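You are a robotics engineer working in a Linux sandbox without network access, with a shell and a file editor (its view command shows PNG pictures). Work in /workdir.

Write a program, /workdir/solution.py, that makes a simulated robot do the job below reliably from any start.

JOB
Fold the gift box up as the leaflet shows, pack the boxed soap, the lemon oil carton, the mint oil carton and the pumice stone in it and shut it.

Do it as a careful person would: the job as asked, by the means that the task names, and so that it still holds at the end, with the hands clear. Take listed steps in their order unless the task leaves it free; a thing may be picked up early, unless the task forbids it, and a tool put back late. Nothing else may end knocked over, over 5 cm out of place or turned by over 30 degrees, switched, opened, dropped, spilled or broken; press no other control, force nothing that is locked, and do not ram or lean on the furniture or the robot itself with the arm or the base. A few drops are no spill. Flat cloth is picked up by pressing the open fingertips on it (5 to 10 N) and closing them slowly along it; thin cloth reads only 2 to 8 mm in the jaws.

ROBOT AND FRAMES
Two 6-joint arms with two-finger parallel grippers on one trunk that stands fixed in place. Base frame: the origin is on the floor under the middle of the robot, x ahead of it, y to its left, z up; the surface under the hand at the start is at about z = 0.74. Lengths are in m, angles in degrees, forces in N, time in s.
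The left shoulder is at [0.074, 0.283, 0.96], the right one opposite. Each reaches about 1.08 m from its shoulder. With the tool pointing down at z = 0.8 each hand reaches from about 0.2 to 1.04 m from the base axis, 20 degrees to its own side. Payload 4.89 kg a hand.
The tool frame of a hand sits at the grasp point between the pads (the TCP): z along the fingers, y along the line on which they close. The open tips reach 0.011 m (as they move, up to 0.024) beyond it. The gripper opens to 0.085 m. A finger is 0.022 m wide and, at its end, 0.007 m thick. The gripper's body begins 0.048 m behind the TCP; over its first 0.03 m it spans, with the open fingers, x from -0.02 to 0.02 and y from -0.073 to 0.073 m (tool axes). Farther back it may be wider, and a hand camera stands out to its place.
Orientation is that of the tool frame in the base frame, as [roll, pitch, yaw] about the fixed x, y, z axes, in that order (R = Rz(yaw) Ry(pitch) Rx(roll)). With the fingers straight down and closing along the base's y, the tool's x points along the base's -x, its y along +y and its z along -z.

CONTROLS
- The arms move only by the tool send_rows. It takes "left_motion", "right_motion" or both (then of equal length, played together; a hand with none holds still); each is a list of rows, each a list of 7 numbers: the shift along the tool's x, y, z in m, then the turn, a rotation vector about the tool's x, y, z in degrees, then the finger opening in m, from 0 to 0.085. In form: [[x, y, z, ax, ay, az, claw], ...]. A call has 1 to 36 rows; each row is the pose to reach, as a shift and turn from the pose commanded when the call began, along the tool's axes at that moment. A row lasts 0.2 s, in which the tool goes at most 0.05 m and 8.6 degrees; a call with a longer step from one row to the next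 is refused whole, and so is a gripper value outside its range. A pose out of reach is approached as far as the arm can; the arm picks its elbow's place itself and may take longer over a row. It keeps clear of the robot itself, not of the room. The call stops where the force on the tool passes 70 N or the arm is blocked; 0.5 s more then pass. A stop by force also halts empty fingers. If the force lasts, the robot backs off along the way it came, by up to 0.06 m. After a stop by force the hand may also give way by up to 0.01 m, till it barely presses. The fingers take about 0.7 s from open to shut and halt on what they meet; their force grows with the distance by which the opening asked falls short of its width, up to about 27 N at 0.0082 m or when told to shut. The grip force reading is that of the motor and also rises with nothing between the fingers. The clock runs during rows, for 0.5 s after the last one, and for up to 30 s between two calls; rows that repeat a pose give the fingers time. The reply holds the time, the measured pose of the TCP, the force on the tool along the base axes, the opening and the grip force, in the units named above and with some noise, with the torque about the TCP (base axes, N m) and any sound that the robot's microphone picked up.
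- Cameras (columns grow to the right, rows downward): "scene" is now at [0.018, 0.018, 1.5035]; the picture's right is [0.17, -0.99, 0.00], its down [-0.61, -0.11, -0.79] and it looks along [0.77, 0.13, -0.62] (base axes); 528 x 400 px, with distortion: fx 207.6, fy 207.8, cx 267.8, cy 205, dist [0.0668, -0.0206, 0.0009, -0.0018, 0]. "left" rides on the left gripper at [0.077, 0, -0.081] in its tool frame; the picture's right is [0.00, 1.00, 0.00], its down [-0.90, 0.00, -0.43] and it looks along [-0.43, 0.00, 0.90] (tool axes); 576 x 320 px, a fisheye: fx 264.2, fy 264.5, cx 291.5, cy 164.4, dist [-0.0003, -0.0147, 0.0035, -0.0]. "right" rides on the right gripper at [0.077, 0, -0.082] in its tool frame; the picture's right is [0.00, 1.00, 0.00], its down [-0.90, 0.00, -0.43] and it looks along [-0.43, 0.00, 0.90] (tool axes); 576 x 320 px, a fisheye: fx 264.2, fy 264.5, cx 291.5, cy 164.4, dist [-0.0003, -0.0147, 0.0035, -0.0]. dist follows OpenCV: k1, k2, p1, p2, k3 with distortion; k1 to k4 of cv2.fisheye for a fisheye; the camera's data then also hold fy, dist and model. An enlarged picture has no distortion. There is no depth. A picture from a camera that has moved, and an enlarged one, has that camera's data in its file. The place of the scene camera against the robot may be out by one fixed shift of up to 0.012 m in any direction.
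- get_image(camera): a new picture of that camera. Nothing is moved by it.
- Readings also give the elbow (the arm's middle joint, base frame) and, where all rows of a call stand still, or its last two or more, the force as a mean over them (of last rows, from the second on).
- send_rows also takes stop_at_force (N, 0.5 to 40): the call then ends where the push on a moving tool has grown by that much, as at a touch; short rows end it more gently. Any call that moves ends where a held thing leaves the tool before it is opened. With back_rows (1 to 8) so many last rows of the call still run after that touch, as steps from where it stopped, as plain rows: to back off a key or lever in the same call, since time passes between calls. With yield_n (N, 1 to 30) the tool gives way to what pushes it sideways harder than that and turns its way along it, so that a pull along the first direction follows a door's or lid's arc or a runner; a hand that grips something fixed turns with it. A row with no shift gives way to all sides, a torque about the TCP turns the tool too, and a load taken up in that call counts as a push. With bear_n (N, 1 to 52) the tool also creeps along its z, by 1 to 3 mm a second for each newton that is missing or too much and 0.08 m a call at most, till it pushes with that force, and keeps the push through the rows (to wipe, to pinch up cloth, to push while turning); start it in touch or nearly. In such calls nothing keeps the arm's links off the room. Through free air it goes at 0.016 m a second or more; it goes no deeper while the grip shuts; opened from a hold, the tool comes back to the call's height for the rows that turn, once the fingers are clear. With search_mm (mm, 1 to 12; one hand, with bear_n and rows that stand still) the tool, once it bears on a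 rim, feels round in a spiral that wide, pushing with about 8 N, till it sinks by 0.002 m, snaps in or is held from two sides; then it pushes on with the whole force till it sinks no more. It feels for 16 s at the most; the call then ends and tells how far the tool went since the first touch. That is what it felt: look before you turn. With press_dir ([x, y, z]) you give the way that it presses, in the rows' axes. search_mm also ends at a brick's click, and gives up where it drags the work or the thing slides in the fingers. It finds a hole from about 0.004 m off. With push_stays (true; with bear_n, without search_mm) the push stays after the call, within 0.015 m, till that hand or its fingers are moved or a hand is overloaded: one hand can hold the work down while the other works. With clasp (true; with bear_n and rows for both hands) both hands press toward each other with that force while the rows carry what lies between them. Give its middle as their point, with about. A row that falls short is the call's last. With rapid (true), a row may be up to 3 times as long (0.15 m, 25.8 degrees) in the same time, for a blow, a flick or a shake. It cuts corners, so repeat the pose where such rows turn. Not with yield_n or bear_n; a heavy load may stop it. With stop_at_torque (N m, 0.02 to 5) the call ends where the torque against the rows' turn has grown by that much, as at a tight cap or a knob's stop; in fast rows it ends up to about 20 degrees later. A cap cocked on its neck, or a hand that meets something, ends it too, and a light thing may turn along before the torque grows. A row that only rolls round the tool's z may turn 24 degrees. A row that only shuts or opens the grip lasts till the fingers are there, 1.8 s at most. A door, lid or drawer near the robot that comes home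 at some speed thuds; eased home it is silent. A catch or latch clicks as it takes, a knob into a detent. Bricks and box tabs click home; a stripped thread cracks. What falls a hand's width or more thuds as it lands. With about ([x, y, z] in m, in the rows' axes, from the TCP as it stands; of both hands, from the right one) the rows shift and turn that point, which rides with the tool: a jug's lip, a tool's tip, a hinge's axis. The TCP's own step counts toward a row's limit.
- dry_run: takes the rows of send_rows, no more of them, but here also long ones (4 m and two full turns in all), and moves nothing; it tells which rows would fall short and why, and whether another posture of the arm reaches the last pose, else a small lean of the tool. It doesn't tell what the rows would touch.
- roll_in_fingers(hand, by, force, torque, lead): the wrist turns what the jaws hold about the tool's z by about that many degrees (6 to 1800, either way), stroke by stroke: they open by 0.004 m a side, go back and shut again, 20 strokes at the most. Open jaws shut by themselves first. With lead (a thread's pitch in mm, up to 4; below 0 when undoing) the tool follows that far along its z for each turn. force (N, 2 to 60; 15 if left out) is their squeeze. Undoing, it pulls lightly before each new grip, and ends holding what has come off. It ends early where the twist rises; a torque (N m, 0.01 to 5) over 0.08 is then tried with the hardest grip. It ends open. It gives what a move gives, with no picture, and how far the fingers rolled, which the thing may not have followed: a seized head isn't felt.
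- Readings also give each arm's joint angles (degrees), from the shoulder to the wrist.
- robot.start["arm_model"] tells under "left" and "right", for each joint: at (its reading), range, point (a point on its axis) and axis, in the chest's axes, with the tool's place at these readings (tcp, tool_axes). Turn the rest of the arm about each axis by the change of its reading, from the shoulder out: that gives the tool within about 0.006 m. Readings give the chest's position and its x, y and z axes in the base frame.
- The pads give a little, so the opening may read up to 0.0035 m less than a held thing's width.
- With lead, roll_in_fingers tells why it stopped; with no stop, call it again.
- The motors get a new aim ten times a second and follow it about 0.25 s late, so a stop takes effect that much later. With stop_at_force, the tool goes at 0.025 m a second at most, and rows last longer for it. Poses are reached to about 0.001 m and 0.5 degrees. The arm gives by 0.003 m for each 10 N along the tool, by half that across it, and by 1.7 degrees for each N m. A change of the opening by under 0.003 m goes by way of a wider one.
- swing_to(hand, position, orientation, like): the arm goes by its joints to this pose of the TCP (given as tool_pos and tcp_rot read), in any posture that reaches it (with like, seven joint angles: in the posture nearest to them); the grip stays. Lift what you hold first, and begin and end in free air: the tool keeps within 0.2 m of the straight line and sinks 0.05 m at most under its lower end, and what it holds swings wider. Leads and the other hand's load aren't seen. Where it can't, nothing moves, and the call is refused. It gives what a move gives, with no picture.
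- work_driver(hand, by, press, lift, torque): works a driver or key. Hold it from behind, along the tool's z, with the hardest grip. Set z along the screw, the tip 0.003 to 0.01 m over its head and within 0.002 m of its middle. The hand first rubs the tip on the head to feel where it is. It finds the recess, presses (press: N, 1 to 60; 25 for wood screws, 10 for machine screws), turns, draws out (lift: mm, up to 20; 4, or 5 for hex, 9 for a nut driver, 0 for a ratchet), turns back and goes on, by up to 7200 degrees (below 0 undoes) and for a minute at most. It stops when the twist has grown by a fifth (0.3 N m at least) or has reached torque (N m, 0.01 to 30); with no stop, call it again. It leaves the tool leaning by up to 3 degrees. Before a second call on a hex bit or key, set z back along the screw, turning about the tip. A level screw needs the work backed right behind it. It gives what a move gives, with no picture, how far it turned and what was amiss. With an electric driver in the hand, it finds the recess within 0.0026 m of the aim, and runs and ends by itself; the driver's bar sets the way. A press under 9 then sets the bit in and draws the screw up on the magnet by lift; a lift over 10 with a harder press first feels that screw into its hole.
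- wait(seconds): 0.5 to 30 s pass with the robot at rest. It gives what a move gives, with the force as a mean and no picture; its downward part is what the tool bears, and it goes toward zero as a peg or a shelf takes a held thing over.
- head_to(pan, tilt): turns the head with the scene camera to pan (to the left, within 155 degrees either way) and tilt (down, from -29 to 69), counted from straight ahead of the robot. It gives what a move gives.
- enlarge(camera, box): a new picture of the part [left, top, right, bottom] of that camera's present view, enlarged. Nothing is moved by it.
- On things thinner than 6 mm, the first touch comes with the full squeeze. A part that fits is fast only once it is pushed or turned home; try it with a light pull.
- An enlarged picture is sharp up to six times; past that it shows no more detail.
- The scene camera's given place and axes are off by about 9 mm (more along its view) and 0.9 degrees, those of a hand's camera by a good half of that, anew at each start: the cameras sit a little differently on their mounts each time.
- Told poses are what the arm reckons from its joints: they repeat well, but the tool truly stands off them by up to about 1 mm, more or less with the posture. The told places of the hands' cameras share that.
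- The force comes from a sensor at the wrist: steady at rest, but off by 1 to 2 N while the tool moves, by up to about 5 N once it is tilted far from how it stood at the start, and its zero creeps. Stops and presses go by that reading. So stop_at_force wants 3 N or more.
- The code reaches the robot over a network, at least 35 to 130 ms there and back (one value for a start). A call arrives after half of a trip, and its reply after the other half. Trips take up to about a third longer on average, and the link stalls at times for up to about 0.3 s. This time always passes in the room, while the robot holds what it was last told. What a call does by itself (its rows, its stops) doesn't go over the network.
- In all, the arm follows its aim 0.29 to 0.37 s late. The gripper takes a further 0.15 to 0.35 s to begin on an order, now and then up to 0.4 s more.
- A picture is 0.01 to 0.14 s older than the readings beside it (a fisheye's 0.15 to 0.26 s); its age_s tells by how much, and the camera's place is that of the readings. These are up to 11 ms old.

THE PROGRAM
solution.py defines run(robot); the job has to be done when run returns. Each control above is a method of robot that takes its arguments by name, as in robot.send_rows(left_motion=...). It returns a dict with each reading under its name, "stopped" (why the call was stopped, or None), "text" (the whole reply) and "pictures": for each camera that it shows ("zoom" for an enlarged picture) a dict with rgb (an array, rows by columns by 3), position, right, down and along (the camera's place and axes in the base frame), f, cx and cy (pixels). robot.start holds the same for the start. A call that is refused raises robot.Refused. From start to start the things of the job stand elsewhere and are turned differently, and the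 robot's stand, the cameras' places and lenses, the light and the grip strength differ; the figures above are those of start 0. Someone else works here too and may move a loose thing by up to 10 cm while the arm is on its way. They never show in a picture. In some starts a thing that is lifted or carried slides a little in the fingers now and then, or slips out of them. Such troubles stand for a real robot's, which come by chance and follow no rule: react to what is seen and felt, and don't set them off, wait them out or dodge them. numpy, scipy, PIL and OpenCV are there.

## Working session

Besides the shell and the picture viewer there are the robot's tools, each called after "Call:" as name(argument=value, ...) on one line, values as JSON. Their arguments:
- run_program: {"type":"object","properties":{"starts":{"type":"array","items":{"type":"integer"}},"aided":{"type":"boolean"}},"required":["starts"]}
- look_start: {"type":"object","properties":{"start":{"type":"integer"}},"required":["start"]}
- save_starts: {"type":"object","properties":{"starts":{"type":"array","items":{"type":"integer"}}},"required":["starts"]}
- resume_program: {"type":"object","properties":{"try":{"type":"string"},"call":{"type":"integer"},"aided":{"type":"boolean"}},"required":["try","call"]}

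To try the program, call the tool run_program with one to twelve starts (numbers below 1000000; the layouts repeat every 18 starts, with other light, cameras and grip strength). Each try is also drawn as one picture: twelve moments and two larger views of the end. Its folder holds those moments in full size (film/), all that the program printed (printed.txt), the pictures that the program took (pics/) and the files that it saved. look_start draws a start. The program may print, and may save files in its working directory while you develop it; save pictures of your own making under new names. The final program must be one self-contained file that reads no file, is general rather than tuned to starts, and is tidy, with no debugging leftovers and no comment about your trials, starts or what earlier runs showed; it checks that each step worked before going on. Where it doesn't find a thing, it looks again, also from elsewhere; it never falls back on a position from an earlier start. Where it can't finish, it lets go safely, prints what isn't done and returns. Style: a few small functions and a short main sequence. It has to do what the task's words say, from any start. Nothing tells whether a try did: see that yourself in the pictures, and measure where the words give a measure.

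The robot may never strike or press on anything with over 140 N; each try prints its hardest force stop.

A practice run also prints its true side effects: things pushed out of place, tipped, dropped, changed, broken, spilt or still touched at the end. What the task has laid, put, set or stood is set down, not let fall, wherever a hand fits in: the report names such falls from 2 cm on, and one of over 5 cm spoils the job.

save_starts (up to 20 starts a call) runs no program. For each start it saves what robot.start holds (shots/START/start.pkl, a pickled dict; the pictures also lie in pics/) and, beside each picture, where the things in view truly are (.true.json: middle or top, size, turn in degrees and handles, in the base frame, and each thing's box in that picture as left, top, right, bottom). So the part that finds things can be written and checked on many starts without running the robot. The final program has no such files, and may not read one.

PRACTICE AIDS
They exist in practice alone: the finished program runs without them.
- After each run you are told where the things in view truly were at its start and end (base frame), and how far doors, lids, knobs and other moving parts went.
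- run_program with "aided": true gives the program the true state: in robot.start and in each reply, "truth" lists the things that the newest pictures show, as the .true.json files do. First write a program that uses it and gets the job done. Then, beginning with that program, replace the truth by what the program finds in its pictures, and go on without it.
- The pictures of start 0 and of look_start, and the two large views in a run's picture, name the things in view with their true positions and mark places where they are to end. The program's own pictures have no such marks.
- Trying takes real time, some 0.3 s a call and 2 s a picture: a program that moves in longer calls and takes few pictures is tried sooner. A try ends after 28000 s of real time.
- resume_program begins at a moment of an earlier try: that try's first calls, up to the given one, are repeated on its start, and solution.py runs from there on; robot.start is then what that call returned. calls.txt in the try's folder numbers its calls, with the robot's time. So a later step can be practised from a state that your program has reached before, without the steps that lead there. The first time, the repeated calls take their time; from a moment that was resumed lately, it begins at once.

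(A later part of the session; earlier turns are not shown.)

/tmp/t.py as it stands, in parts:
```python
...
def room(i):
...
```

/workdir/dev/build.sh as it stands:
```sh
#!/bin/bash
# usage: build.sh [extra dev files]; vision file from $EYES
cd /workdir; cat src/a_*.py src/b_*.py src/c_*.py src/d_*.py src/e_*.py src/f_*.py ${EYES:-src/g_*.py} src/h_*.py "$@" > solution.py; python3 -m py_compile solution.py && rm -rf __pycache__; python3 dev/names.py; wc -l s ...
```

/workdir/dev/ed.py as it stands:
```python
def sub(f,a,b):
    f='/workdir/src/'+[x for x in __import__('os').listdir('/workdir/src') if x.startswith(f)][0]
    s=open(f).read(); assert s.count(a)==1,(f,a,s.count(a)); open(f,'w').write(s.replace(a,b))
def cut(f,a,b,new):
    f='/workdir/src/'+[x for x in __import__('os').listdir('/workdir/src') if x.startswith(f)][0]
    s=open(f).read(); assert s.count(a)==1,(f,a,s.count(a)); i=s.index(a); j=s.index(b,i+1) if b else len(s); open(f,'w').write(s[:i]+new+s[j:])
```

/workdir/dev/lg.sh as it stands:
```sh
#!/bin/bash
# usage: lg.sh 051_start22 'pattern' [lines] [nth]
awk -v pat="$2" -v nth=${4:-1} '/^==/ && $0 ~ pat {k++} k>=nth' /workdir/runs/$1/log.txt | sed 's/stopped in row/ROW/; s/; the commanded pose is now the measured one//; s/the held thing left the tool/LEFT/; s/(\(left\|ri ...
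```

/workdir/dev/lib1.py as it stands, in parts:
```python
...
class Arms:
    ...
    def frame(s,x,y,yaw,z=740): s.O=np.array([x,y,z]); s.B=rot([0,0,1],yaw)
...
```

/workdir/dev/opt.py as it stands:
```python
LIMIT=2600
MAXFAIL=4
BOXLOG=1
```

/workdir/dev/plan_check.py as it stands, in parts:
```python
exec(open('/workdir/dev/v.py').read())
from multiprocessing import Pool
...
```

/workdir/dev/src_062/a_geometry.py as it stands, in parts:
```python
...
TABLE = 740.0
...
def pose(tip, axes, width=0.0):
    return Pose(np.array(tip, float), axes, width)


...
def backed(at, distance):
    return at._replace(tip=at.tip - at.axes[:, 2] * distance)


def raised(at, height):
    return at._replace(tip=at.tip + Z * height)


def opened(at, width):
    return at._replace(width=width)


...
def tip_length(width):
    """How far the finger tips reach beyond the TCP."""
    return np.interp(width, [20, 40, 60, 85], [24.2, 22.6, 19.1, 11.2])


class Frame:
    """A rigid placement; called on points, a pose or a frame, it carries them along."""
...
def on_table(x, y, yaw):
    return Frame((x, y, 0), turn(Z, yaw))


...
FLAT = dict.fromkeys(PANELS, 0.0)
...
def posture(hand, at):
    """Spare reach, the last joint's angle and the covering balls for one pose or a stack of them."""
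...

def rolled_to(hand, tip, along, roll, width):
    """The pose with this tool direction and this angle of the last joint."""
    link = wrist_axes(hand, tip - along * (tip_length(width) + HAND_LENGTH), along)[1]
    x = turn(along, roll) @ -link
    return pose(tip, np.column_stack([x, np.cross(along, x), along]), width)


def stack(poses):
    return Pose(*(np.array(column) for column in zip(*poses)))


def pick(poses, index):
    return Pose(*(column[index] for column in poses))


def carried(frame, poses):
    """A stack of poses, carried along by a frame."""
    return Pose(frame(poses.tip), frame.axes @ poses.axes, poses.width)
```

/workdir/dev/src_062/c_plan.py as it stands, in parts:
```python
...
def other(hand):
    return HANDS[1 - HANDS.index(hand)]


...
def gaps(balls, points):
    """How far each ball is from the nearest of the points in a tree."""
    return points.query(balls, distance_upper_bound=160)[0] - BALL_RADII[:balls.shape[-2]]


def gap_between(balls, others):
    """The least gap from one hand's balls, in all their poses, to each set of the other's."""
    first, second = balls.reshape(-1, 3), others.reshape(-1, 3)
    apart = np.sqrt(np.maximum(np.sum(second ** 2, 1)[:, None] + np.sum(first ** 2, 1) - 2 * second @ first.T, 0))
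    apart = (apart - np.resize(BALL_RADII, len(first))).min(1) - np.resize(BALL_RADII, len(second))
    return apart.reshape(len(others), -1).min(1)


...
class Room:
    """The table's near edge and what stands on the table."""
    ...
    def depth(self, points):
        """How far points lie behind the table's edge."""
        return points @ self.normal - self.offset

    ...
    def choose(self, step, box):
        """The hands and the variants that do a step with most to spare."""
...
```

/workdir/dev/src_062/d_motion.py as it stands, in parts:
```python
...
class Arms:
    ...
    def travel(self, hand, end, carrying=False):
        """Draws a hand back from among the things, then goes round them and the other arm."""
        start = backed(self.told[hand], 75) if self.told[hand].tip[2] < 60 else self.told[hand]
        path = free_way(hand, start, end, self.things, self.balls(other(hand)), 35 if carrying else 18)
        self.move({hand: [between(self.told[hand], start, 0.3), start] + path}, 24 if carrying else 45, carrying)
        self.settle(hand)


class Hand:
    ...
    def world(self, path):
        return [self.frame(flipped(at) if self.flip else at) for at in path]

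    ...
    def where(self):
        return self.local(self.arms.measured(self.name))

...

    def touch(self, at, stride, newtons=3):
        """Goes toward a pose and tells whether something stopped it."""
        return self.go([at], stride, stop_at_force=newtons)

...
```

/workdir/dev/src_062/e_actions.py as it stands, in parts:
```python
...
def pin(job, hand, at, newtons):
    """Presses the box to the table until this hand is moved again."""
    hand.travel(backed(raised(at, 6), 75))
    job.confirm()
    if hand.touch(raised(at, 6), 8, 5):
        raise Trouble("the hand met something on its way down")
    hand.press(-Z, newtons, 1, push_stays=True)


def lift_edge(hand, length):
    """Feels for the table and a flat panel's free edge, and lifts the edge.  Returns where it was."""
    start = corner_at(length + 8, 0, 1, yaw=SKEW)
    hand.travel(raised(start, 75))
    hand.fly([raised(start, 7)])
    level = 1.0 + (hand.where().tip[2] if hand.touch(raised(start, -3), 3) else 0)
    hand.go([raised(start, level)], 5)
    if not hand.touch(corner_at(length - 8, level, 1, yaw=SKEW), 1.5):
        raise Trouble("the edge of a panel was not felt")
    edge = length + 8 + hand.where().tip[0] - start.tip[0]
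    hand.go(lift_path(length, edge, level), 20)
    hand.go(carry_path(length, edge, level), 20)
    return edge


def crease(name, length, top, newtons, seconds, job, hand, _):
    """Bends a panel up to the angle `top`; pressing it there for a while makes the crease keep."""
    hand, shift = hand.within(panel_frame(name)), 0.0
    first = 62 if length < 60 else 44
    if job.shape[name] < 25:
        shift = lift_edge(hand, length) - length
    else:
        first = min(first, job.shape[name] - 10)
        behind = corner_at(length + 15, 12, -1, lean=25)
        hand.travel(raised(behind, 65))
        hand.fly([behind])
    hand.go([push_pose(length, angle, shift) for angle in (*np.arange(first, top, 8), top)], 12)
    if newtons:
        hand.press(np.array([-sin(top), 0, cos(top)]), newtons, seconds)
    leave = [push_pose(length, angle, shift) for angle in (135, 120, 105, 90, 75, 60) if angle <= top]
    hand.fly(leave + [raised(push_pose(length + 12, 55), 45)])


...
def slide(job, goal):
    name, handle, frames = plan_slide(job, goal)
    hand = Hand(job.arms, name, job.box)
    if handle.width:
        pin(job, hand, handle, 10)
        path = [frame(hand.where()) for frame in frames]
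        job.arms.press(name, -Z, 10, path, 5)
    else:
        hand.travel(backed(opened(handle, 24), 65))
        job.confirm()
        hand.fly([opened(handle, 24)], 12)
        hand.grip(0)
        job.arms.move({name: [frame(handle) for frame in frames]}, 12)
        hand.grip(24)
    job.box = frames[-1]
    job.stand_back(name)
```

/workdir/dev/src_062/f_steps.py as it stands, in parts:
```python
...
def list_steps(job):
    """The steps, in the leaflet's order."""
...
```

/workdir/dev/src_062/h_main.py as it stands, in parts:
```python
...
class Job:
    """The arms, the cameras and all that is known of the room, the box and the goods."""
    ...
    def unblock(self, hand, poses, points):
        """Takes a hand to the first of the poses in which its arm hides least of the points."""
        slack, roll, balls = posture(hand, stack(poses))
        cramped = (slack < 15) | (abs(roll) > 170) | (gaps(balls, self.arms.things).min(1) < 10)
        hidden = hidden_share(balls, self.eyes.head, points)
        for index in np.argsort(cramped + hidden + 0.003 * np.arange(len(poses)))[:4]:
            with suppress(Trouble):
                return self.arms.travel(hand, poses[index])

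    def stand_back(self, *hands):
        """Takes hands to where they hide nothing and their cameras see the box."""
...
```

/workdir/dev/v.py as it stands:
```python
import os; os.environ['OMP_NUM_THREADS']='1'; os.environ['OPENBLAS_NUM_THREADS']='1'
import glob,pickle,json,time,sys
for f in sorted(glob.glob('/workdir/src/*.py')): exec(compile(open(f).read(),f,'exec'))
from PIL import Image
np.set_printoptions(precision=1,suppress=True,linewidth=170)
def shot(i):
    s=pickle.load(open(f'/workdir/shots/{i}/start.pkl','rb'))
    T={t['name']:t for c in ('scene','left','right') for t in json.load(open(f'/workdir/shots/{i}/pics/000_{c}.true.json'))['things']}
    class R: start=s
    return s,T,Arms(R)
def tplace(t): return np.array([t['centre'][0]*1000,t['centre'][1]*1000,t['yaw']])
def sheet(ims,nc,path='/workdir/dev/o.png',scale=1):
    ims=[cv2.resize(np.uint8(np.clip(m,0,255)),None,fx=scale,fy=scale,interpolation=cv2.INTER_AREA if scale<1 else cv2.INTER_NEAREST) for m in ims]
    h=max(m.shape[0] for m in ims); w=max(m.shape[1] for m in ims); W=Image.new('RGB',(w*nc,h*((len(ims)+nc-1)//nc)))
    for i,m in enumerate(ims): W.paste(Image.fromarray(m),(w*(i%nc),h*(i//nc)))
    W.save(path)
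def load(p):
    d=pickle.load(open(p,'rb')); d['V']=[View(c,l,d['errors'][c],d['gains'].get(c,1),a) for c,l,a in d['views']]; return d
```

```bash
cd /workdir && cat > dev/park_check.py <<'E'
exec(open('/workdir/dev/v.py').read())
from multiprocessing import Pool
class J: pass
def one(d):
    out=[]; steps=None
    for p in sorted(glob.glob(d+'/*_state.pkl')):
        S=pickle.load(open(p,'rb')); lp=p.replace('state','look')
        if not os.path.exists(lp): continue
        arms=pickle.load(open(lp,'rb'))['views'][0][2]
        job=J(); job.room=Room(*S['room']); job.box=on_table(*S['box']); job.shape=S['shape']; job.goods={n:Frame(*g) for n,g in S['goods'].items()}
        job.goods_points=partial(Job.goods_points,job)
        if steps is None:
            job.shape=dict(FLAT); steps={s.name:s for s in list_steps(job)}
        st=steps[S['step']]; c=job.room.choose(st,job.box)
        if c.hand is None: continue
        if st.helpers is not None:
            h=other(c.hand); P=carried(job.box,pick(st.helpers,c.helper)); P=stack([backed(pick(P,0),d) for d in (0,75)])
        else: h=c.hand; P=carried(job.box,pick(st.leads,c.lead))
        po=posture(h,P); g=gap_between(po.balls,arms[other(h)][None])[0]
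        if g<40 or po.slack.min()<8: out.append((d[-7:],p[-13:-10],S['step'],h,round(g),round(po.slack.min())))
    return out
with Pool(8) as pool:
    for o in pool.map(one,sorted(glob.glob('/workdir/runs/%s_start*'%sys.argv[1]))):
        for x in o: print(*x)
E
nproc; time python3 dev/park_check.py 062
```

```text
2
start50 222 raise the back wall right 330 4
real	0m3.724s
user	0m5.860s
sys	0m0.526s
```

```bash
cd /workdir && python3 - <<'E'
exec(open('/workdir/dev/ed.py').read())
sub('a','''def rolled_to(''','''def withdrawn(hand, at):
    """A pose drawn back along the fingers, or straight up where the arm does not reach so far."""
    return backed(at, 75) if posture(hand, backed(at, 75)).slack > 10 else raised(at, 75)


def rolled_to(''')
sub('d','start = backed(self.told[hand], 75) if','start = withdrawn(hand, self.told[hand]) if')
sub('d','''    def touch(self, at''','''    def hover(self, at):
        """Travels to where a straight way leads down to a pose."""
        self.arms.travel(self.name, withdrawn(self.name, *self.world([at])))

    def touch(self, at''')
sub('e','hand.travel(backed(raised(at, 6), 75))','hand.hover(raised(at, 6))')
sub('e','hand.travel(backed(opened(handle, 24), 65))','hand.hover(opened(handle, 24))')
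sub('e','''def lift_edge(hand, length):''','''def lift_edge(job, hand, length):''')
sub('e','''    level = 1.0 + (hand.where().tip[2] if hand.touch(raised(start, -3), 3) else 0)
''','''    if hand.touch(raised(start, -3), 3):
        level = hand.where().tip[2] + 1
    else:
        overhang = -job.room.depth(hand.frame([(length, -30, 0), (length, 30, 0)])).max()
        level = -1.5 if overhang > 18 else 0.7
''')
sub('e','lift_edge(hand, length) - length','lift_edge(job, hand, length) - length')
sub('h','''        """Takes a hand to the first of the poses in which its arm hides least of the points."""
        slack, roll, balls = posture(hand, stack(poses))
        cramped = (slack < 15) | (abs(roll) > 170) | (gaps(balls, self.arms.things).min(1) < 10)
''','''        """Takes a hand to that one of the poses in which its arm has room and hides least of the points."""
        slack, roll, balls = posture(hand, stack(poses))
        cramped = (slack < 15) | (abs(roll) > 170) | (gaps(balls, self.arms.things).min(1) < 10)
        beside = self.arms.told[other(hand)]
        apart = gap_between(posture(other(hand), stack([beside, backed(beside, 75)])).balls, balls)
        cramped = cramped + np.clip(1 - apart / 50, 0, 3)
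''')
E
dev/build.sh dev/opt.py dev/trace.py; python3 - <<'E'
exec(open('/workdir/dev/v.py').read())
import re
# would the new parking differ for the start34 case?
S=pickle.load(open('/workdir/runs/062_start34/285_state.pkl','rb'))
def P(p,r,w):
    ax=Rotation.from_euler('xyz',r,degrees=True).as_matrix()
    return pose(1000*np.array(p)-Z*TABLE+ax[:,2]*tip_length(w),ax,w)
class A:
    told={'right':P([0.6284,0.2381,0.7687],[179.7,28.4,150.2],0)}
    def travel(s,h,p): print(p.tip, gap_between(posture('right',stack([s.told['right'],backed(s.told['right'],75)])).balls,posture(h,p).balls[None]))
j=Job.__new__(Job); j.arms=A(); j.room=Room(*S['room']); j.box=on_table(*S['box']); j.shape=S['shape']; j.goods={n:Frame(*g) for n,g in S['goods'].items()}
class E: head=np.array([18,18,1503.5-740])
j.eyes=E; j.stand_back('left')
E
grep -n "fold the left wing" runs/050_start26/log.txt | head -2; dev/lg.sh 050_start26 'fold the left wing' 14 | cut -c1-120; grep -E "  room|look" runs/050_start26/log.txt | tail -3 | cut -c1-80;  grep "  room" runs/050_start26/log.txt
```

```text
1846 solution.py
[678.6 375.6 270. ] [70.]
149:== #162 real 885 cpu 49 fold the left wing 26 left 0 0.0 163.2 to -90 lean 42
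167:== #181 real 973 cpu 51 fold the left wing 26 left 0 0.0 163.2 to -90 lean 42
== #162 real 885 cpu 49 fold the left wing 26 left 0 0.0 163.2 to -90 lean 42
#163 472s n16 r -0.3 105.1 80.7 w0.0 F -0.5 -2.8 1.9   lw=0
  glance True err -0.6 1.5 0.3
#165 477s n10 r 0.5 163.8 15.9 w0.0 F -0.9 -3.0 1.2   lw=0
#166 479s n5 r 0.6 163.5 9.4 w0.0 F -3.4 -4.6 12.5   lw=0
#167 483s n16 l -143.4 189.9 86.2 w40.7 F -0.5 -0.1 0.5   lw=0
#168 485s n4 l -143.5 190.2 6.8 w40.7 F -0.4 -0.2 -0.1   lw=0
#169 487s n4 l -143.6 190.0 -3.0 w40.7 F -0.0 0.1 -0.3   lw=0
#170 488s n1 l -143.7 189.9 -0.5 w40.7 F 0.2 -0.1 -0.2   lw=0
#171 490s n11 l -134.1 189.7 0.1 w40.7 F -0.4 -0.6 0.1 ROW 9 : the force on the tool changed by as much as was asked; th
#172 493s n10 l -134.0 191.1 2.6 w40.7 F -15.6 -0.6 0.2   lw=0
#173 497s n11 l -109.2 191.9 14.7 w40.7 F -0.7 -0.5 1.4   lw=1
#174 500s n11 l -77.1 191.5 13.3 w40.7 F -0.8 0.5 1.8   lw=1
#175 506s n25 l -71.5 191.4 6.5 w41.1 F -2.3 0.4 4.2   lw=1
  look #181 at 698.6 177.8 -1.7 err -0.4 0.8 0.3 fit 0.98 fro=86/89 rim=85/84 in
  look #200 at 696.9 172.3 -2.9 err -0.1 1.3 0.1 fit 0.98 fro=86/89 rim=85/84 in
  look #219 at 694.1 166.6 -4.1 err 0.1 0.6 -0.1 fit 0.95 fro=86/89 rim=85/84 in
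  room 0 579 3496
```

View /workdir/dev/leaf.png

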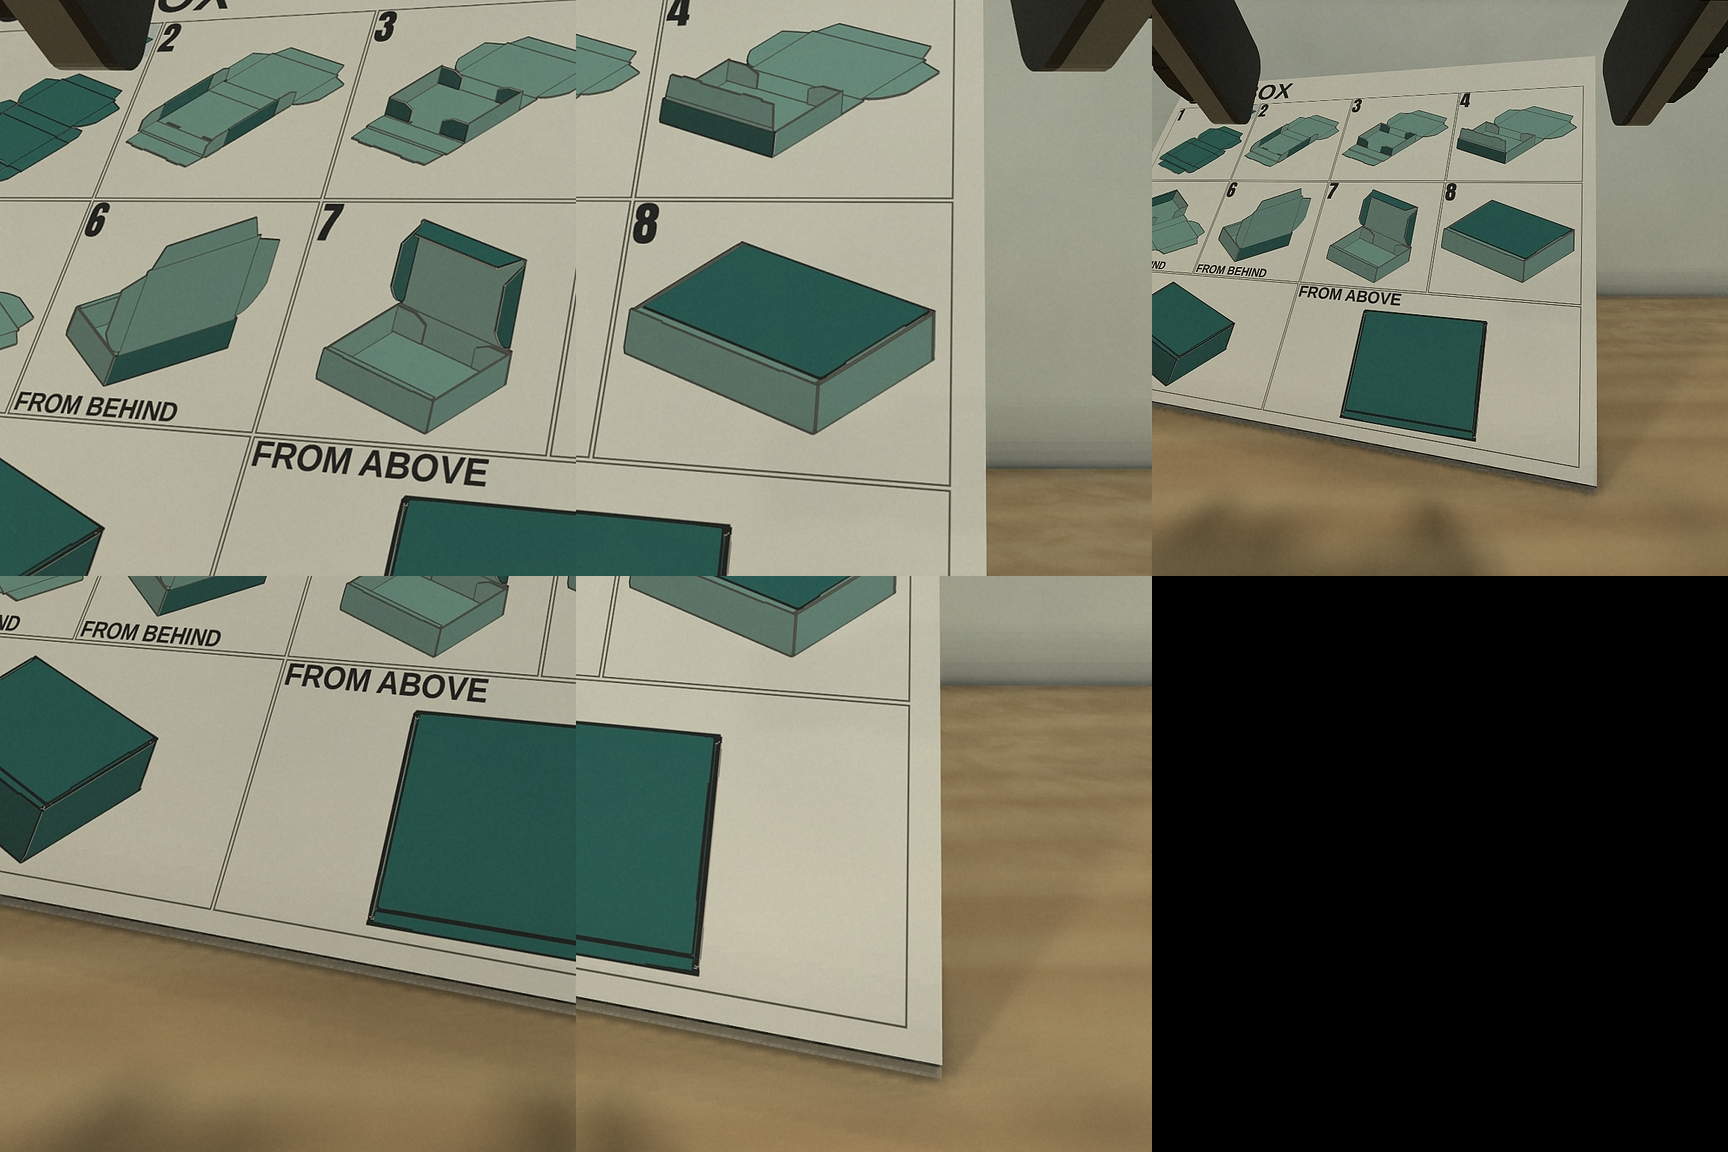

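Call:
run_program(starts=[54,55,56,57,58,59,60,61,62,63,64,65])

```text
start 54: the program ran to its end; ended at 879 s after 339 calls; force stops 0; side effects: none; picture: runs/063_start54/film.png
truly, at the start (base frame, m): gift box middle [0.773, 0.242, 0.741], turned 26.0 degrees; boxed soap middle [0.951, -0.167, 0.762], turned -170.0 degrees; gift box inside top [0.772, 0.244, 0.743], turned 26.0 degrees; lemon oil carton middle [0.938, -0.053, 0.764], turned -90.0 degrees; mint oil carton middle [0.844, -0.063, 0.764], turned -79.0 degrees; pumice stone middle [0.842, -0.179, 0.76], turned -94.0 degrees; gift box left back ear middle [0.631, 0.275, 0.741], turned to 0.0 degrees (shut 90.0, open 0.0); gift box left lid wing middle [0.599, 0.362, 0.741], turned to 0.0 degrees (shut 90.0, open 0.0); gift box left side middle [0.672, 0.192, 0.741], turned to 0.0 degrees (shut 90.0, open 0.0); gift box lid middle [0.693, 0.405, 0.741], turned to 0.0 degrees (shut 90.0, open 0.0); gift box back wall middle [0.732, 0.326, 0.741], turned to -0.0 degrees (shut 90.0, open 0.0); gift box lid flap middle [0.656, 0.48, 0.741], turned to 0.0 degrees (shut 90.0, open 0.0); gift box left front ear middle [0.714, 0.107, 0.741], turned to -0.0 degrees (shut 90.0, open 0.0); gift box right lid wing middle [0.785, 0.453, 0.741], turned to 0.0 degrees (shut 90.0, open 0.0); gift box front wall middle [0.814, 0.158, 0.741], turned to -0.0 degrees (shut 90.0, open 0.0); gift box right back ear middle [0.834, 0.375, 0.741], turned to 0.0 degrees (shut 90.0, open 0.0)
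truly, at the end (base frame, m): gift box middle [0.653, 0.207, 0.741], turned 0.0 degrees; gift box wall top middle [0.653, 0.139, 0.785], turned to 84.2 degrees (shut 90.0, open 0.0); gift box front wall middle [0.653, 0.136, 0.763], turned to 89.3 degrees (shut 90.0, open 0.0); gift box left front ear middle [0.588, 0.139, 0.763], turned to 89.5 degrees (shut 90.0, open 0.0); gift box inner wall middle [0.653, 0.143, 0.764], turned to 94.8 degrees (shut 90.0, open 0.0); gift box lid flap middle [0.653, 0.147, 0.767], turned to 86.4 degrees (shut 90.0, open 0.0); gift box left lid wing middle [0.565, 0.212, 0.768], turned to 87.3 degrees (shut 90.0, open 0.0); gift box back wall middle [0.653, 0.28, 0.763], turned to 87.0 degrees (shut 90.0, open 0.0); gift box left side middle [0.561, 0.208, 0.763], turned to 89.1 degrees (shut 90.0, open 0.0); goods board middle [0.895, -0.113, 0.744], turned -174.0 degrees; gift box lid middle [0.653, 0.215, 0.784], turned to 93.0 degrees (shut 90.0, open 0.0); gift box right lid wing middle [0.741, 0.212, 0.768], turned to 88.9 degrees (shut 90.0, open 0.0); gift box right side middle [0.745, 0.207, 0.763], turned to 89.8 degrees (shut 90.0, open 0.0)
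truly, parts that move: gift box left back ear turns from 90 (shut) to 0 (open) degrees: 0 at the start, -25.3 to 148.6 on the way, 89.3 at the end; gift box left lid wing turns from 90 (shut) to 0 (open) degrees: 0 at the start, -0.8 to 145.3 on the way, 87.3 at the end; gift box left side turns from 90 (shut) to 0 (open) degrees: 0 at the start, 0 to 145.1 on the way, 89.1 at the end; gift box lid turns from 90 (shut) to 0 (open) degrees: 0 at the start, -0.3 to 93 on the way, 93 at the end; gift box back wall turns from 90 (shut) to 0 (open) degrees: -0 at the start, -0.1 to 90.6 on the way, 87 at the end; gift box lid flap turns from 90 (shut) to 0 (open) degrees: 0 at the start, 0 to 100.3 on the way, 86.4 at the end; gift box left front ear turns from 90 (shut) to 0 (open) degrees: -0 at the start, -25.3 to 148.4 on the way, 89.5 at the end; gift box right lid wing turns from 90 (shut) to 0 (open) degrees: 0 at the start, 0 to 156.1 on the way, 88.9 at the end
The box is folded, packed and shut.
last: press the lid home real 1495

start 55: the program ran to its end; ended at 1017 s after 418 calls; force stops 0; side effects: none; picture: runs/063_start55/film.png
truly, at the start (base frame, m): gift box middle [0.77, 0.253, 0.741], turned -104.0 degrees; boxed soap middle [0.772, -0.075, 0.762], turned -4.0 degrees; gift box inside top [0.772, 0.252, 0.743], turned -104.0 degrees; lemon oil carton middle [0.757, -0.189, 0.764], turned 76.0 degrees; mint oil carton middle [0.851, -0.201, 0.764], turned 87.0 degrees; pumice stone middle [0.881, -0.089, 0.76], turned 72.0 degrees; gift box right front ear middle [0.651, 0.166, 0.741], turned to -0.0 degrees (shut 90.0, open 0.0); gift box inner wall middle [0.632, 0.287, 0.741], turned to 0.0 degrees (shut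 90.0, open 0.0); gift box wall top middle [0.656, 0.281, 0.741], turned to -0.0 degrees (shut 90.0, open 0.0); gift box front wall middle [0.68, 0.275, 0.741], turned to -0.0 degrees (shut 90.0, open 0.0); gift box right side middle [0.744, 0.143, 0.741], turned to 0.0 degrees (shut 90.0, open 0.0); gift box left front ear middle [0.705, 0.385, 0.741], turned to -0.0 degrees (shut 90.0, open 0.0); gift box left side middle [0.797, 0.363, 0.741], turned to 0.0 degrees (shut 90.0, open 0.0); gift box right back ear middle [0.834, 0.121, 0.741], turned to 0.0 degrees (shut 90.0, open 0.0); gift box back wall middle [0.861, 0.23, 0.741], turned to -0.0 degrees (shut 90.0, open 0.0); goods board middle [0.814, -0.141, 0.744], turned -8.0 degrees
truly, at the end (base frame, m): gift box middle [0.676, 0.106, 0.741], turned -1.0 degrees; gift box wall top middle [0.675, 0.037, 0.785], turned to 83.8 degrees (shut 90.0, open 0.0); gift box left front ear middle [0.61, 0.038, 0.763], turned to 89.5 degrees (shut 90.0, open 0.0); goods board middle [0.814, -0.141, 0.744], turned -8.0 degrees; gift box front wall middle [0.675, 0.034, 0.763], turned to 89.3 degrees (shut 90.0, open 0.0); gift box lid flap middle [0.675, 0.045, 0.768], turned to 86.8 degrees (shut 90.0, open 0.0); gift box inner wall middle [0.675, 0.041, 0.764], turned to 95.2 degrees (shut 90.0, open 0.0); gift box back wall middle [0.677, 0.178, 0.763], turned to 87.0 degrees (shut 90.0, open 0.0); gift box left lid wing middle [0.588, 0.111, 0.769], turned to 87.4 degrees (shut 90.0, open 0.0); gift box left side middle [0.584, 0.107, 0.763], turned to 89.2 degrees (shut 90.0, open 0.0); gift box lid middle [0.676, 0.113, 0.785], turned to 92.5 degrees (shut 90.0, open 0.0); gift box right lid wing middle [0.764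, 0.109, 0.769], turned to 87.9 degrees (shut 90.0, open 0.0); gift box right side middle [0.768, 0.104, 0.763], turned to 89.0 degrees (shut 90.0, open 0.0)
truly, parts that move: gift box right front ear turns from 90 (shut) to 0 (open) degrees: -0 at the start, -28.3 to 146.2 on the way, 89.5 at the end; gift box inner wall turns from 90 (shut) to 0 (open) degrees: 0 at the start, -0.5 to 109.2 on the way, 95.2 at the end; gift box wall top turns from 90 (shut) to 0 (open) degrees: -0 at the start, -0.5 to 97.9 on the way, 83.8 at the end; gift box front wall turns from 90 (shut) to 0 (open) degrees: -0 at the start, -0 to 90.9 on the way, 89.3 at the end; gift box right side turns from 90 (shut) to 0 (open) degrees: 0 at the start, -0.1 to 146.6 on the way, 89 at the end; gift box left front ear turns from 90 (shut) to 0 (open) degrees: -0 at the start, -28.6 to 146.3 on the way, 89.5 at the end; gift box left side turns from 90 (shut) to 0 (open) degrees: 0 at the start, 0 to 146.5 on the way, 89.2 at the end; gift box right back ear turns from 90 (shut) to 0 (open) degrees: 0 at the start, -28.2 to 148.1 on the way, 89.3 at the end
The box is folded, packed and shut.
last: press the lid home real 1699

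start 56: the program ran to its end; ended at 883 s after 338 calls; force stops 0; side effects: none; picture: runs/063_start56/film.png
truly, at the start (base frame, m): gift box middle [0.789, 0.129, 0.741], turned 40.0 degrees; boxed soap middle [0.781, -0.24, 0.762], turned 92.0 degrees; gift box inside top [0.788, 0.13, 0.743], turned 40.0 degrees; lemon oil carton middle [0.896, -0.244, 0.764], turned 172.0 degrees; mint oil carton middle [0.899, -0.149, 0.764], turned -177.0 degrees; pumice stone middle [0.785, -0.13, 0.76], turned 168.0 degrees; gift box left lid wing middle [0.592, 0.204, 0.741], turned to 0.0 degrees (shut 90.0, open 0.0); gift box left back ear middle [0.643, 0.127, 0.741], turned to 0.0 degrees (shut 90.0, open 0.0); gift box lid middle [0.673, 0.268, 0.741], turned to -0.0 degrees (shut 90.0, open 0.0); gift box back wall middle [0.729, 0.2, 0.741], turned to -0.0 degrees (shut 90.0, open 0.0); gift box lid flap middle [0.619, 0.332, 0.741], turned to 0.0 degrees (shut 90.0, open 0.0); gift box left side middle [0.702, 0.056, 0.741], turned to 0.0 degrees (shut 90.0, open 0.0); gift box right lid wing middle [0.75, 0.336, 0.741], turned to 0.0 degrees (shut 90.0, open 0.0); gift box right back ear middle [0.816, 0.272, 0.741], turned to 0.0 degrees (shut 90.0, open 0.0); gift box left front ear middle [0.763, -0.017, 0.741], turned to -0.0 degrees (shut 90.0, open 0.0); gift box front wall middle [0.849, 0.057, 0.741], turned to -0.0 degrees (shut 90.0, open 0.0)
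truly, at the end (base frame, m): gift box middle [0.661, 0.184, 0.741], turned -1.0 degrees; gift box wall top middle [0.66, 0.115, 0.785], turned to 83.4 degrees (shut 90.0, open 0.0); gift box left back ear middle [0.594, 0.253, 0.763], turned to 89.4 degrees (shut 90.0, open 0.0); gift box front wall middle [0.66, 0.112, 0.763], turned to 89.3 degrees (shut 90.0, open 0.0); goods board middle [0.843, -0.192, 0.744], turned 88.0 degrees; gift box left front ear middle [0.595, 0.116, 0.763], turned to 89.5 degrees (shut 90.0, open 0.0); gift box inner wall middle [0.66, 0.119, 0.764], turned to 95.6 degrees (shut 90.0, open 0.0); gift box lid flap middle [0.66, 0.123, 0.768], turned to 88.3 degrees (shut 90.0, open 0.0); gift box left lid wing middle [0.573, 0.188, 0.768], turned to 88.0 degrees (shut 90.0, open 0.0); gift box back wall middle [0.661, 0.256, 0.763], turned to 88.4 degrees (shut 90.0, open 0.0); gift box left side middle [0.569, 0.185, 0.763], turned to 89.0 degrees (shut 90.0, open 0.0); gift box lid middle [0.661, 0.19, 0.785], turned to 91.4 degrees (shut 90.0, open 0.0); gift box right lid wing middle [0.748, 0.186, 0.768], turned to 88.3 degrees (shut 90.0, open 0.0); gift box right side middle [0.753, 0.183, 0.763], turned to 89.0 degrees (shut 90.0, open 0.0)
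truly, parts that move: gift box left lid wing turns from 90 (shut) to 0 (open) degrees: 0 at the start, -0.8 to 155.3 on the way, 88 at the end; gift box left back ear turns from 90 (shut) to 0 (open) degrees: 0 at the start, -28.1 to 146.3 on the way, 89.4 at the end; gift box lid turns from 90 (shut) to 0 (open) degrees: -0 at the start, -0.1 to 91.4 on the way, 91.4 at the end; gift box back wall turns from 90 (shut) to 0 (open) degrees: -0 at the start, -0.1 to 90.6 on the way, 88.4 at the end; gift box lid flap turns from 90 (shut) to 0 (open) degrees: 0 at the start, 0 to 109.5 on the way, 88.3 at the end; gift box left side turns from 90 (shut) to 0 (open) degrees: 0 at the start, 0 to 146.6 on the way, 89 at the end; gift box right lid wing turns from 90 (shut) to 0 (open) degrees: 0 at the start, 0 to 155.4 on the way, 88.3 at the end; gift box right back ear turns from 90 (shut) to 0 (open) degrees: 0 at the start, -27.9 to 146.1 on the way, 89.4 at the end
The box is folded, packed and shut.
last: press the lid home real 1599

start 57: the program ran to its end; ended at 1007 s after 416 calls; force stops 0; side effects: none; picture: runs/063_start57/film.png
truly, at the start (base frame, m): gift box middle [0.826, 0.244, 0.741], turned 27.0 degrees; boxed soap middle [0.876, -0.166, 0.762], turned 161.0 degrees; gift box inside top [0.826, 0.245, 0.743], turned 27.0 degrees; lemon oil carton middle [0.922, -0.06, 0.764], turned -119.0 degrees; mint oil carton middle [0.835, -0.023, 0.764], turned -108.0 degrees; pumice stone middle [0.775, -0.122, 0.76], turned -123.0 degrees; gift box left lid wing middle [0.652, 0.362, 0.741], turned to 0.0 degrees (shut 90.0, open 0.0); gift box left back ear middle [0.684, 0.276, 0.741], turned to 0.0 degrees (shut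 90.0, open 0.0); gift box left side middle [0.725, 0.193, 0.741], turned to 0.0 degrees (shut 90.0, open 0.0); gift box lid middle [0.745, 0.406, 0.741], turned to -0.0 degrees (shut 90.0, open 0.0); gift box lid flap middle [0.707, 0.48, 0.741], turned to 0.0 degrees (shut 90.0, open 0.0); gift box back wall middle [0.785, 0.327, 0.741], turned to -0.0 degrees (shut 90.0, open 0.0); gift box left front ear middle [0.768, 0.108, 0.741], turned to -0.0 degrees (shut 90.0, open 0.0); gift box right lid wing middle [0.836, 0.454, 0.741], turned to 0.0 degrees (shut 90.0, open 0.0); goods board middle [0.854, -0.091, 0.744], turned 157.0 degrees
truly, at the end (base frame, m): gift box middle [0.761, 0.164, 0.741], turned -1.0 degrees; goods board middle [0.854, -0.091, 0.744], turned 157.0 degrees; gift box wall top middle [0.76, 0.095, 0.785], turned to 86.7 degrees (shut 90.0, open 0.0); gift box left back ear middle [0.694, 0.233, 0.763], turned to 89.4 degrees (shut 90.0, open 0.0); gift box left front ear middle [0.695, 0.096, 0.763], turned to 89.5 degrees (shut 90.0, open 0.0); gift box front wall middle [0.76, 0.092, 0.763], turned to 89.3 degrees (shut 90.0, open 0.0); gift box inner wall middle [0.76, 0.099, 0.764], turned to 92.3 degrees (shut 90.0, open 0.0); gift box lid flap middle [0.76, 0.103, 0.767], turned to 88.2 degrees (shut 90.0, open 0.0); gift box back wall middle [0.762, 0.236, 0.763], turned to 88.4 degrees (shut 90.0, open 0.0); gift box left lid wing middle [0.673, 0.168, 0.768], turned to 87.3 degrees (shut 90.0, open 0.0); gift box left side middle [0.669, 0.165, 0.763], turned to 89.0 degrees (shut 90.0, open 0.0); gift box lid middle [0.761, 0.17, 0.785], turned to 91.6 degrees (shut 90.0, open 0.0); gift box right lid wing middle [0.848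, 0.166, 0.768], turned to 88.9 degrees (shut 90.0, open 0.0); gift box right side middle [0.852, 0.162, 0.763], turned to 89.7 degrees (shut 90.0, open 0.0)
truly, parts that move: gift box left lid wing turns from 90 (shut) to 0 (open) degrees: 0 at the start, 0 to 155.3 on the way, 87.3 at the end; gift box left back ear turns from 90 (shut) to 0 (open) degrees: 0 at the start, -28 to 145.2 on the way, 89.4 at the end; gift box left side turns from 90 (shut) to 0 (open) degrees: 0 at the start, 0 to 146.6 on the way, 89 at the end; gift box lid turns from 90 (shut) to 0 (open) degrees: -0 at the start, -0.2 to 91.6 on the way, 91.6 at the end; gift box lid flap turns from 90 (shut) to 0 (open) degrees: 0 at the start, -1 to 104.4 on the way, 88.2 at the end; gift box back wall turns from 90 (shut) to 0 (open) degrees: -0 at the start, -0.1 to 90.6 on the way, 88.4 at the end; gift box left front ear turns from 90 (shut) to 0 (open) degrees: -0 at the start, -28.1 to 147 on the way, 89.5 at the end; gift box right lid wing turns from 90 (shut) to 0 (open) degrees: 0 at the start, 0 to 155.8 on the way, 88.9 at the end
The box is folded, packed and shut.
last: press the lid home real 1611

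start 58: the program ran to its end; ended at 879 s after 338 calls; force stops 0; side effects: none; picture: runs/063_start58/film.png
truly, at the start (base frame, m): gift box middle [0.765, 0.321, 0.741], turned 30.0 degrees; boxed soap middle [0.977, -0.168, 0.762], turned -123.0 degrees; gift box inside top [0.764, 0.322, 0.743], turned 30.0 degrees; lemon oil carton middle [0.885, -0.099, 0.764], turned -43.0 degrees; mint oil carton middle [0.828, -0.174, 0.764], turned -32.0 degrees; pumice stone middle [0.911, -0.256, 0.76], turned -47.0 degrees; gift box left side middle [0.666, 0.265, 0.741], turned to 0.0 degrees (shut 90.0, open 0.0); gift box back wall middle [0.718, 0.402, 0.741], turned to -0.0 degrees (shut 90.0, open 0.0); gift box left back ear middle [0.621, 0.345, 0.741], turned to 0.0 degrees (shut 90.0, open 0.0); gift box front wall middle [0.811, 0.24, 0.741], turned to -0.0 degrees (shut 90.0, open 0.0); gift box left front ear middle [0.714, 0.182, 0.741], turned to -0.0 degrees (shut 90.0, open 0.0); gift box wall top middle [0.823, 0.218, 0.741], turned to -0.0 degrees (shut 90.0, open 0.0); gift box right side middle [0.863, 0.377, 0.741], turned to 0.0 degrees (shut 90.0, open 0.0); gift box inner wall middle [0.835, 0.197, 0.741], turned to 0.0 degrees (shut 90.0, open 0.0); gift box lid middle [0.675, 0.478, 0.741], turned to -0.0 degrees (shut 90.0, open 0.0); gift box left lid wing middle [0.584, 0.43, 0.741], turned to 0.0 degrees (shut 90.0, open 0.0)
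truly, at the end (base frame, m): gift box middle [0.653, 0.208, 0.741], turned 1.0 degrees; gift box wall top middle [0.654, 0.14, 0.785], turned to 84.5 degrees (shut 90.0, open 0.0); gift box left back ear middle [0.585, 0.276, 0.763], turned to 89.3 degrees (shut 90.0, open 0.0); gift box front wall middle [0.654, 0.137, 0.763], turned to 89.3 degrees (shut 90.0, open 0.0); gift box left front ear middle [0.589, 0.139, 0.763], turned to 89.5 degrees (shut 90.0, open 0.0); gift box inner wall middle [0.654, 0.144, 0.764], turned to 94.5 degrees (shut 90.0, open 0.0); gift box lid flap middle [0.654, 0.148, 0.768], turned to 87.5 degrees (shut 90.0, open 0.0); gift box left lid wing middle [0.565, 0.211, 0.769], turned to 87.3 degrees (shut 90.0, open 0.0); gift box back wall middle [0.653, 0.281, 0.763], turned to 87.7 degrees (shut 90.0, open 0.0); gift box left side middle [0.561, 0.208, 0.763], turned to 89.0 degrees (shut 90.0, open 0.0); goods board middle [0.899, -0.172, 0.744], turned -127.0 degrees; gift box lid middle [0.653, 0.215, 0.785], turned to 92.1 degrees (shut 90.0, open 0.0); gift box right lid wing middle [0.741, 0.213, 0.769], turned to 88.5 degrees (shut 90.0, open 0.0); gift box right side middle [0.745, 0.209, 0.763], turned to 89.0 degrees (shut 90.0, open 0.0)
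truly, parts that move: gift box left side turns from 90 (shut) to 0 (open) degrees: 0 at the start, 0 to 146 on the way, 89 at the end; gift box back wall turns from 90 (shut) to 0 (open) degrees: -0 at the start, -0.2 to 90.6 on the way, 87.7 at the end; gift box left back ear turns from 90 (shut) to 0 (open) degrees: 0 at the start, -27.9 to 146.8 on the way, 89.3 at the end; gift box front wall turns from 90 (shut) to 0 (open) degrees: -0 at the start, -0 to 91.1 on the way, 89.3 at the end; gift box left front ear turns from 90 (shut) to 0 (open) degrees: -0 at the start, -27.9 to 148.1 on the way, 89.5 at the end; gift box wall top turns from 90 (shut) to 0 (open) degrees: -0 at the start, -0 to 97.2 on the way, 84.5 at the end; gift box right side turns from 90 (shut) to 0 (open) degrees: 0 at the start, 0 to 146.9 on the way, 89 at the end; gift box inner wall turns from 90 (shut) to 0 (open) degrees: 0 at the start, 0 to 110.3 on the way, 94.5 at the end
The box is folded, packed and shut.
last: press the lid home real 1507

start 59: the program ran to its end; ended at 882 s after 339 calls; force stops 0; side effects: none; picture: runs/063_start59/film.png
truly, at the start (base frame, m): gift box middle [0.738, 0.227, 0.741], turned -24.0 degrees; boxed soap middle [0.799, -0.144, 0.762], turned 70.0 degrees; gift box inside top [0.739, 0.229, 0.743], turned -24.0 degrees; lemon oil carton middle [0.903, -0.191, 0.764], turned 150.0 degrees; mint oil carton middle [0.943, -0.105, 0.764], turned 161.0 degrees; pumice stone middle [0.844, -0.044, 0.76], turned 146.0 degrees; gift box left front ear middle [0.597, 0.186, 0.741], turned to -0.0 degrees (shut 90.0, open 0.0); gift box left side middle [0.635, 0.273, 0.741], turned to 0.0 degrees (shut 90.0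, open 0.0); gift box front wall middle [0.701, 0.142, 0.741], turned to -0.0 degrees (shut 90.0, open 0.0); gift box wall top middle [0.691, 0.119, 0.741], turned to -0.0 degrees (shut 90.0, open 0.0); gift box inner wall middle [0.681, 0.097, 0.741], turned to 0.0 degrees (shut 90.0, open 0.0); gift box left back ear middle [0.672, 0.357, 0.741], turned to 0.0 degrees (shut 90.0, open 0.0); gift box back wall middle [0.776, 0.313, 0.741], turned to -0.0 degrees (shut 90.0, open 0.0); gift box right front ear middle [0.803, 0.094, 0.741], turned to -0.0 degrees (shut 90.0, open 0.0); gift box right side middle [0.842, 0.182, 0.741], turned to 0.0 degrees (shut 90.0, open 0.0); gift box left lid wing middle [0.718, 0.437, 0.741], turned to 0.0 degrees (shut 90.0, open 0.0)
truly, at the end (base frame, m): gift box middle [0.654, 0.204, 0.741], turned 0.0 degrees; gift box wall top middle [0.654, 0.135, 0.785], turned to 85.4 degrees (shut 90.0, open 0.0); gift box front wall middle [0.654, 0.132, 0.763], turned to 89.3 degrees (shut 90.0, open 0.0); gift box left front ear middle [0.59, 0.135, 0.763], turned to 89.5 degrees (shut 90.0, open 0.0); gift box inner wall middle [0.654, 0.139, 0.764], turned to 93.7 degrees (shut 90.0, open 0.0); gift box lid flap middle [0.654, 0.144, 0.768], turned to 86.7 degrees (shut 90.0, open 0.0); goods board middle [0.874, -0.123, 0.744], turned 66.0 degrees; gift box left lid wing middle [0.567, 0.208, 0.769], turned to 87.5 degrees (shut 90.0, open 0.0); gift box back wall middle [0.654, 0.277, 0.763], turned to 87.0 degrees (shut 90.0, open 0.0); gift box left side middle [0.563, 0.204, 0.763], turned to 90.0 degrees (shut 90.0, open 0.0); gift box lid middle [0.654, 0.211, 0.785], turned to 92.6 degrees (shut 90.0, open 0.0); gift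 box right lid wing middle [0.742, 0.208, 0.769], turned to 87.3 degrees (shut 90.0, open 0.0); gift box right side middle [0.746, 0.204, 0.763], turned to 89.0 degrees (shut 90.0, open 0.0)
truly, parts that move: gift box left front ear turns from 90 (shut) to 0 (open) degrees: -0 at the start, -39.5 to 148.7 on the way, 89.5 at the end; gift box left side turns from 90 (shut) to 0 (open) degrees: 0 at the start, 0 to 149.4 on the way, 90 at the end; gift box front wall turns from 90 (shut) to 0 (open) degrees: -0 at the start, -0 to 91.4 on the way, 89.3 at the end; gift box wall top turns from 90 (shut) to 0 (open) degrees: -0 at the start, -0 to 98.2 on the way, 85.4 at the end; gift box inner wall turns from 90 (shut) to 0 (open) degrees: 0 at the start, 0 to 109.3 on the way, 93.7 at the end; gift box left back ear turns from 90 (shut) to 0 (open) degrees: 0 at the start, -39.4 to 147.9 on the way, 89.3 at the end; gift box back wall turns from 90 (shut) to 0 (open) degrees: -0 at the start, -0.3 to 90.6 on the way, 87 at the end; gift box right front ear turns from 90 (shut) to 0 (open) degrees: -0 at the start, -20.3 to 145.1 on the way, 89.5 at the end
The box is folded, packed and shut.
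last: press the lid home real 1454

start 60: the program ran to its end; ended at 887 s after 351 calls; force stops 0; side effects: none; picture: runs/063_start60/film.png
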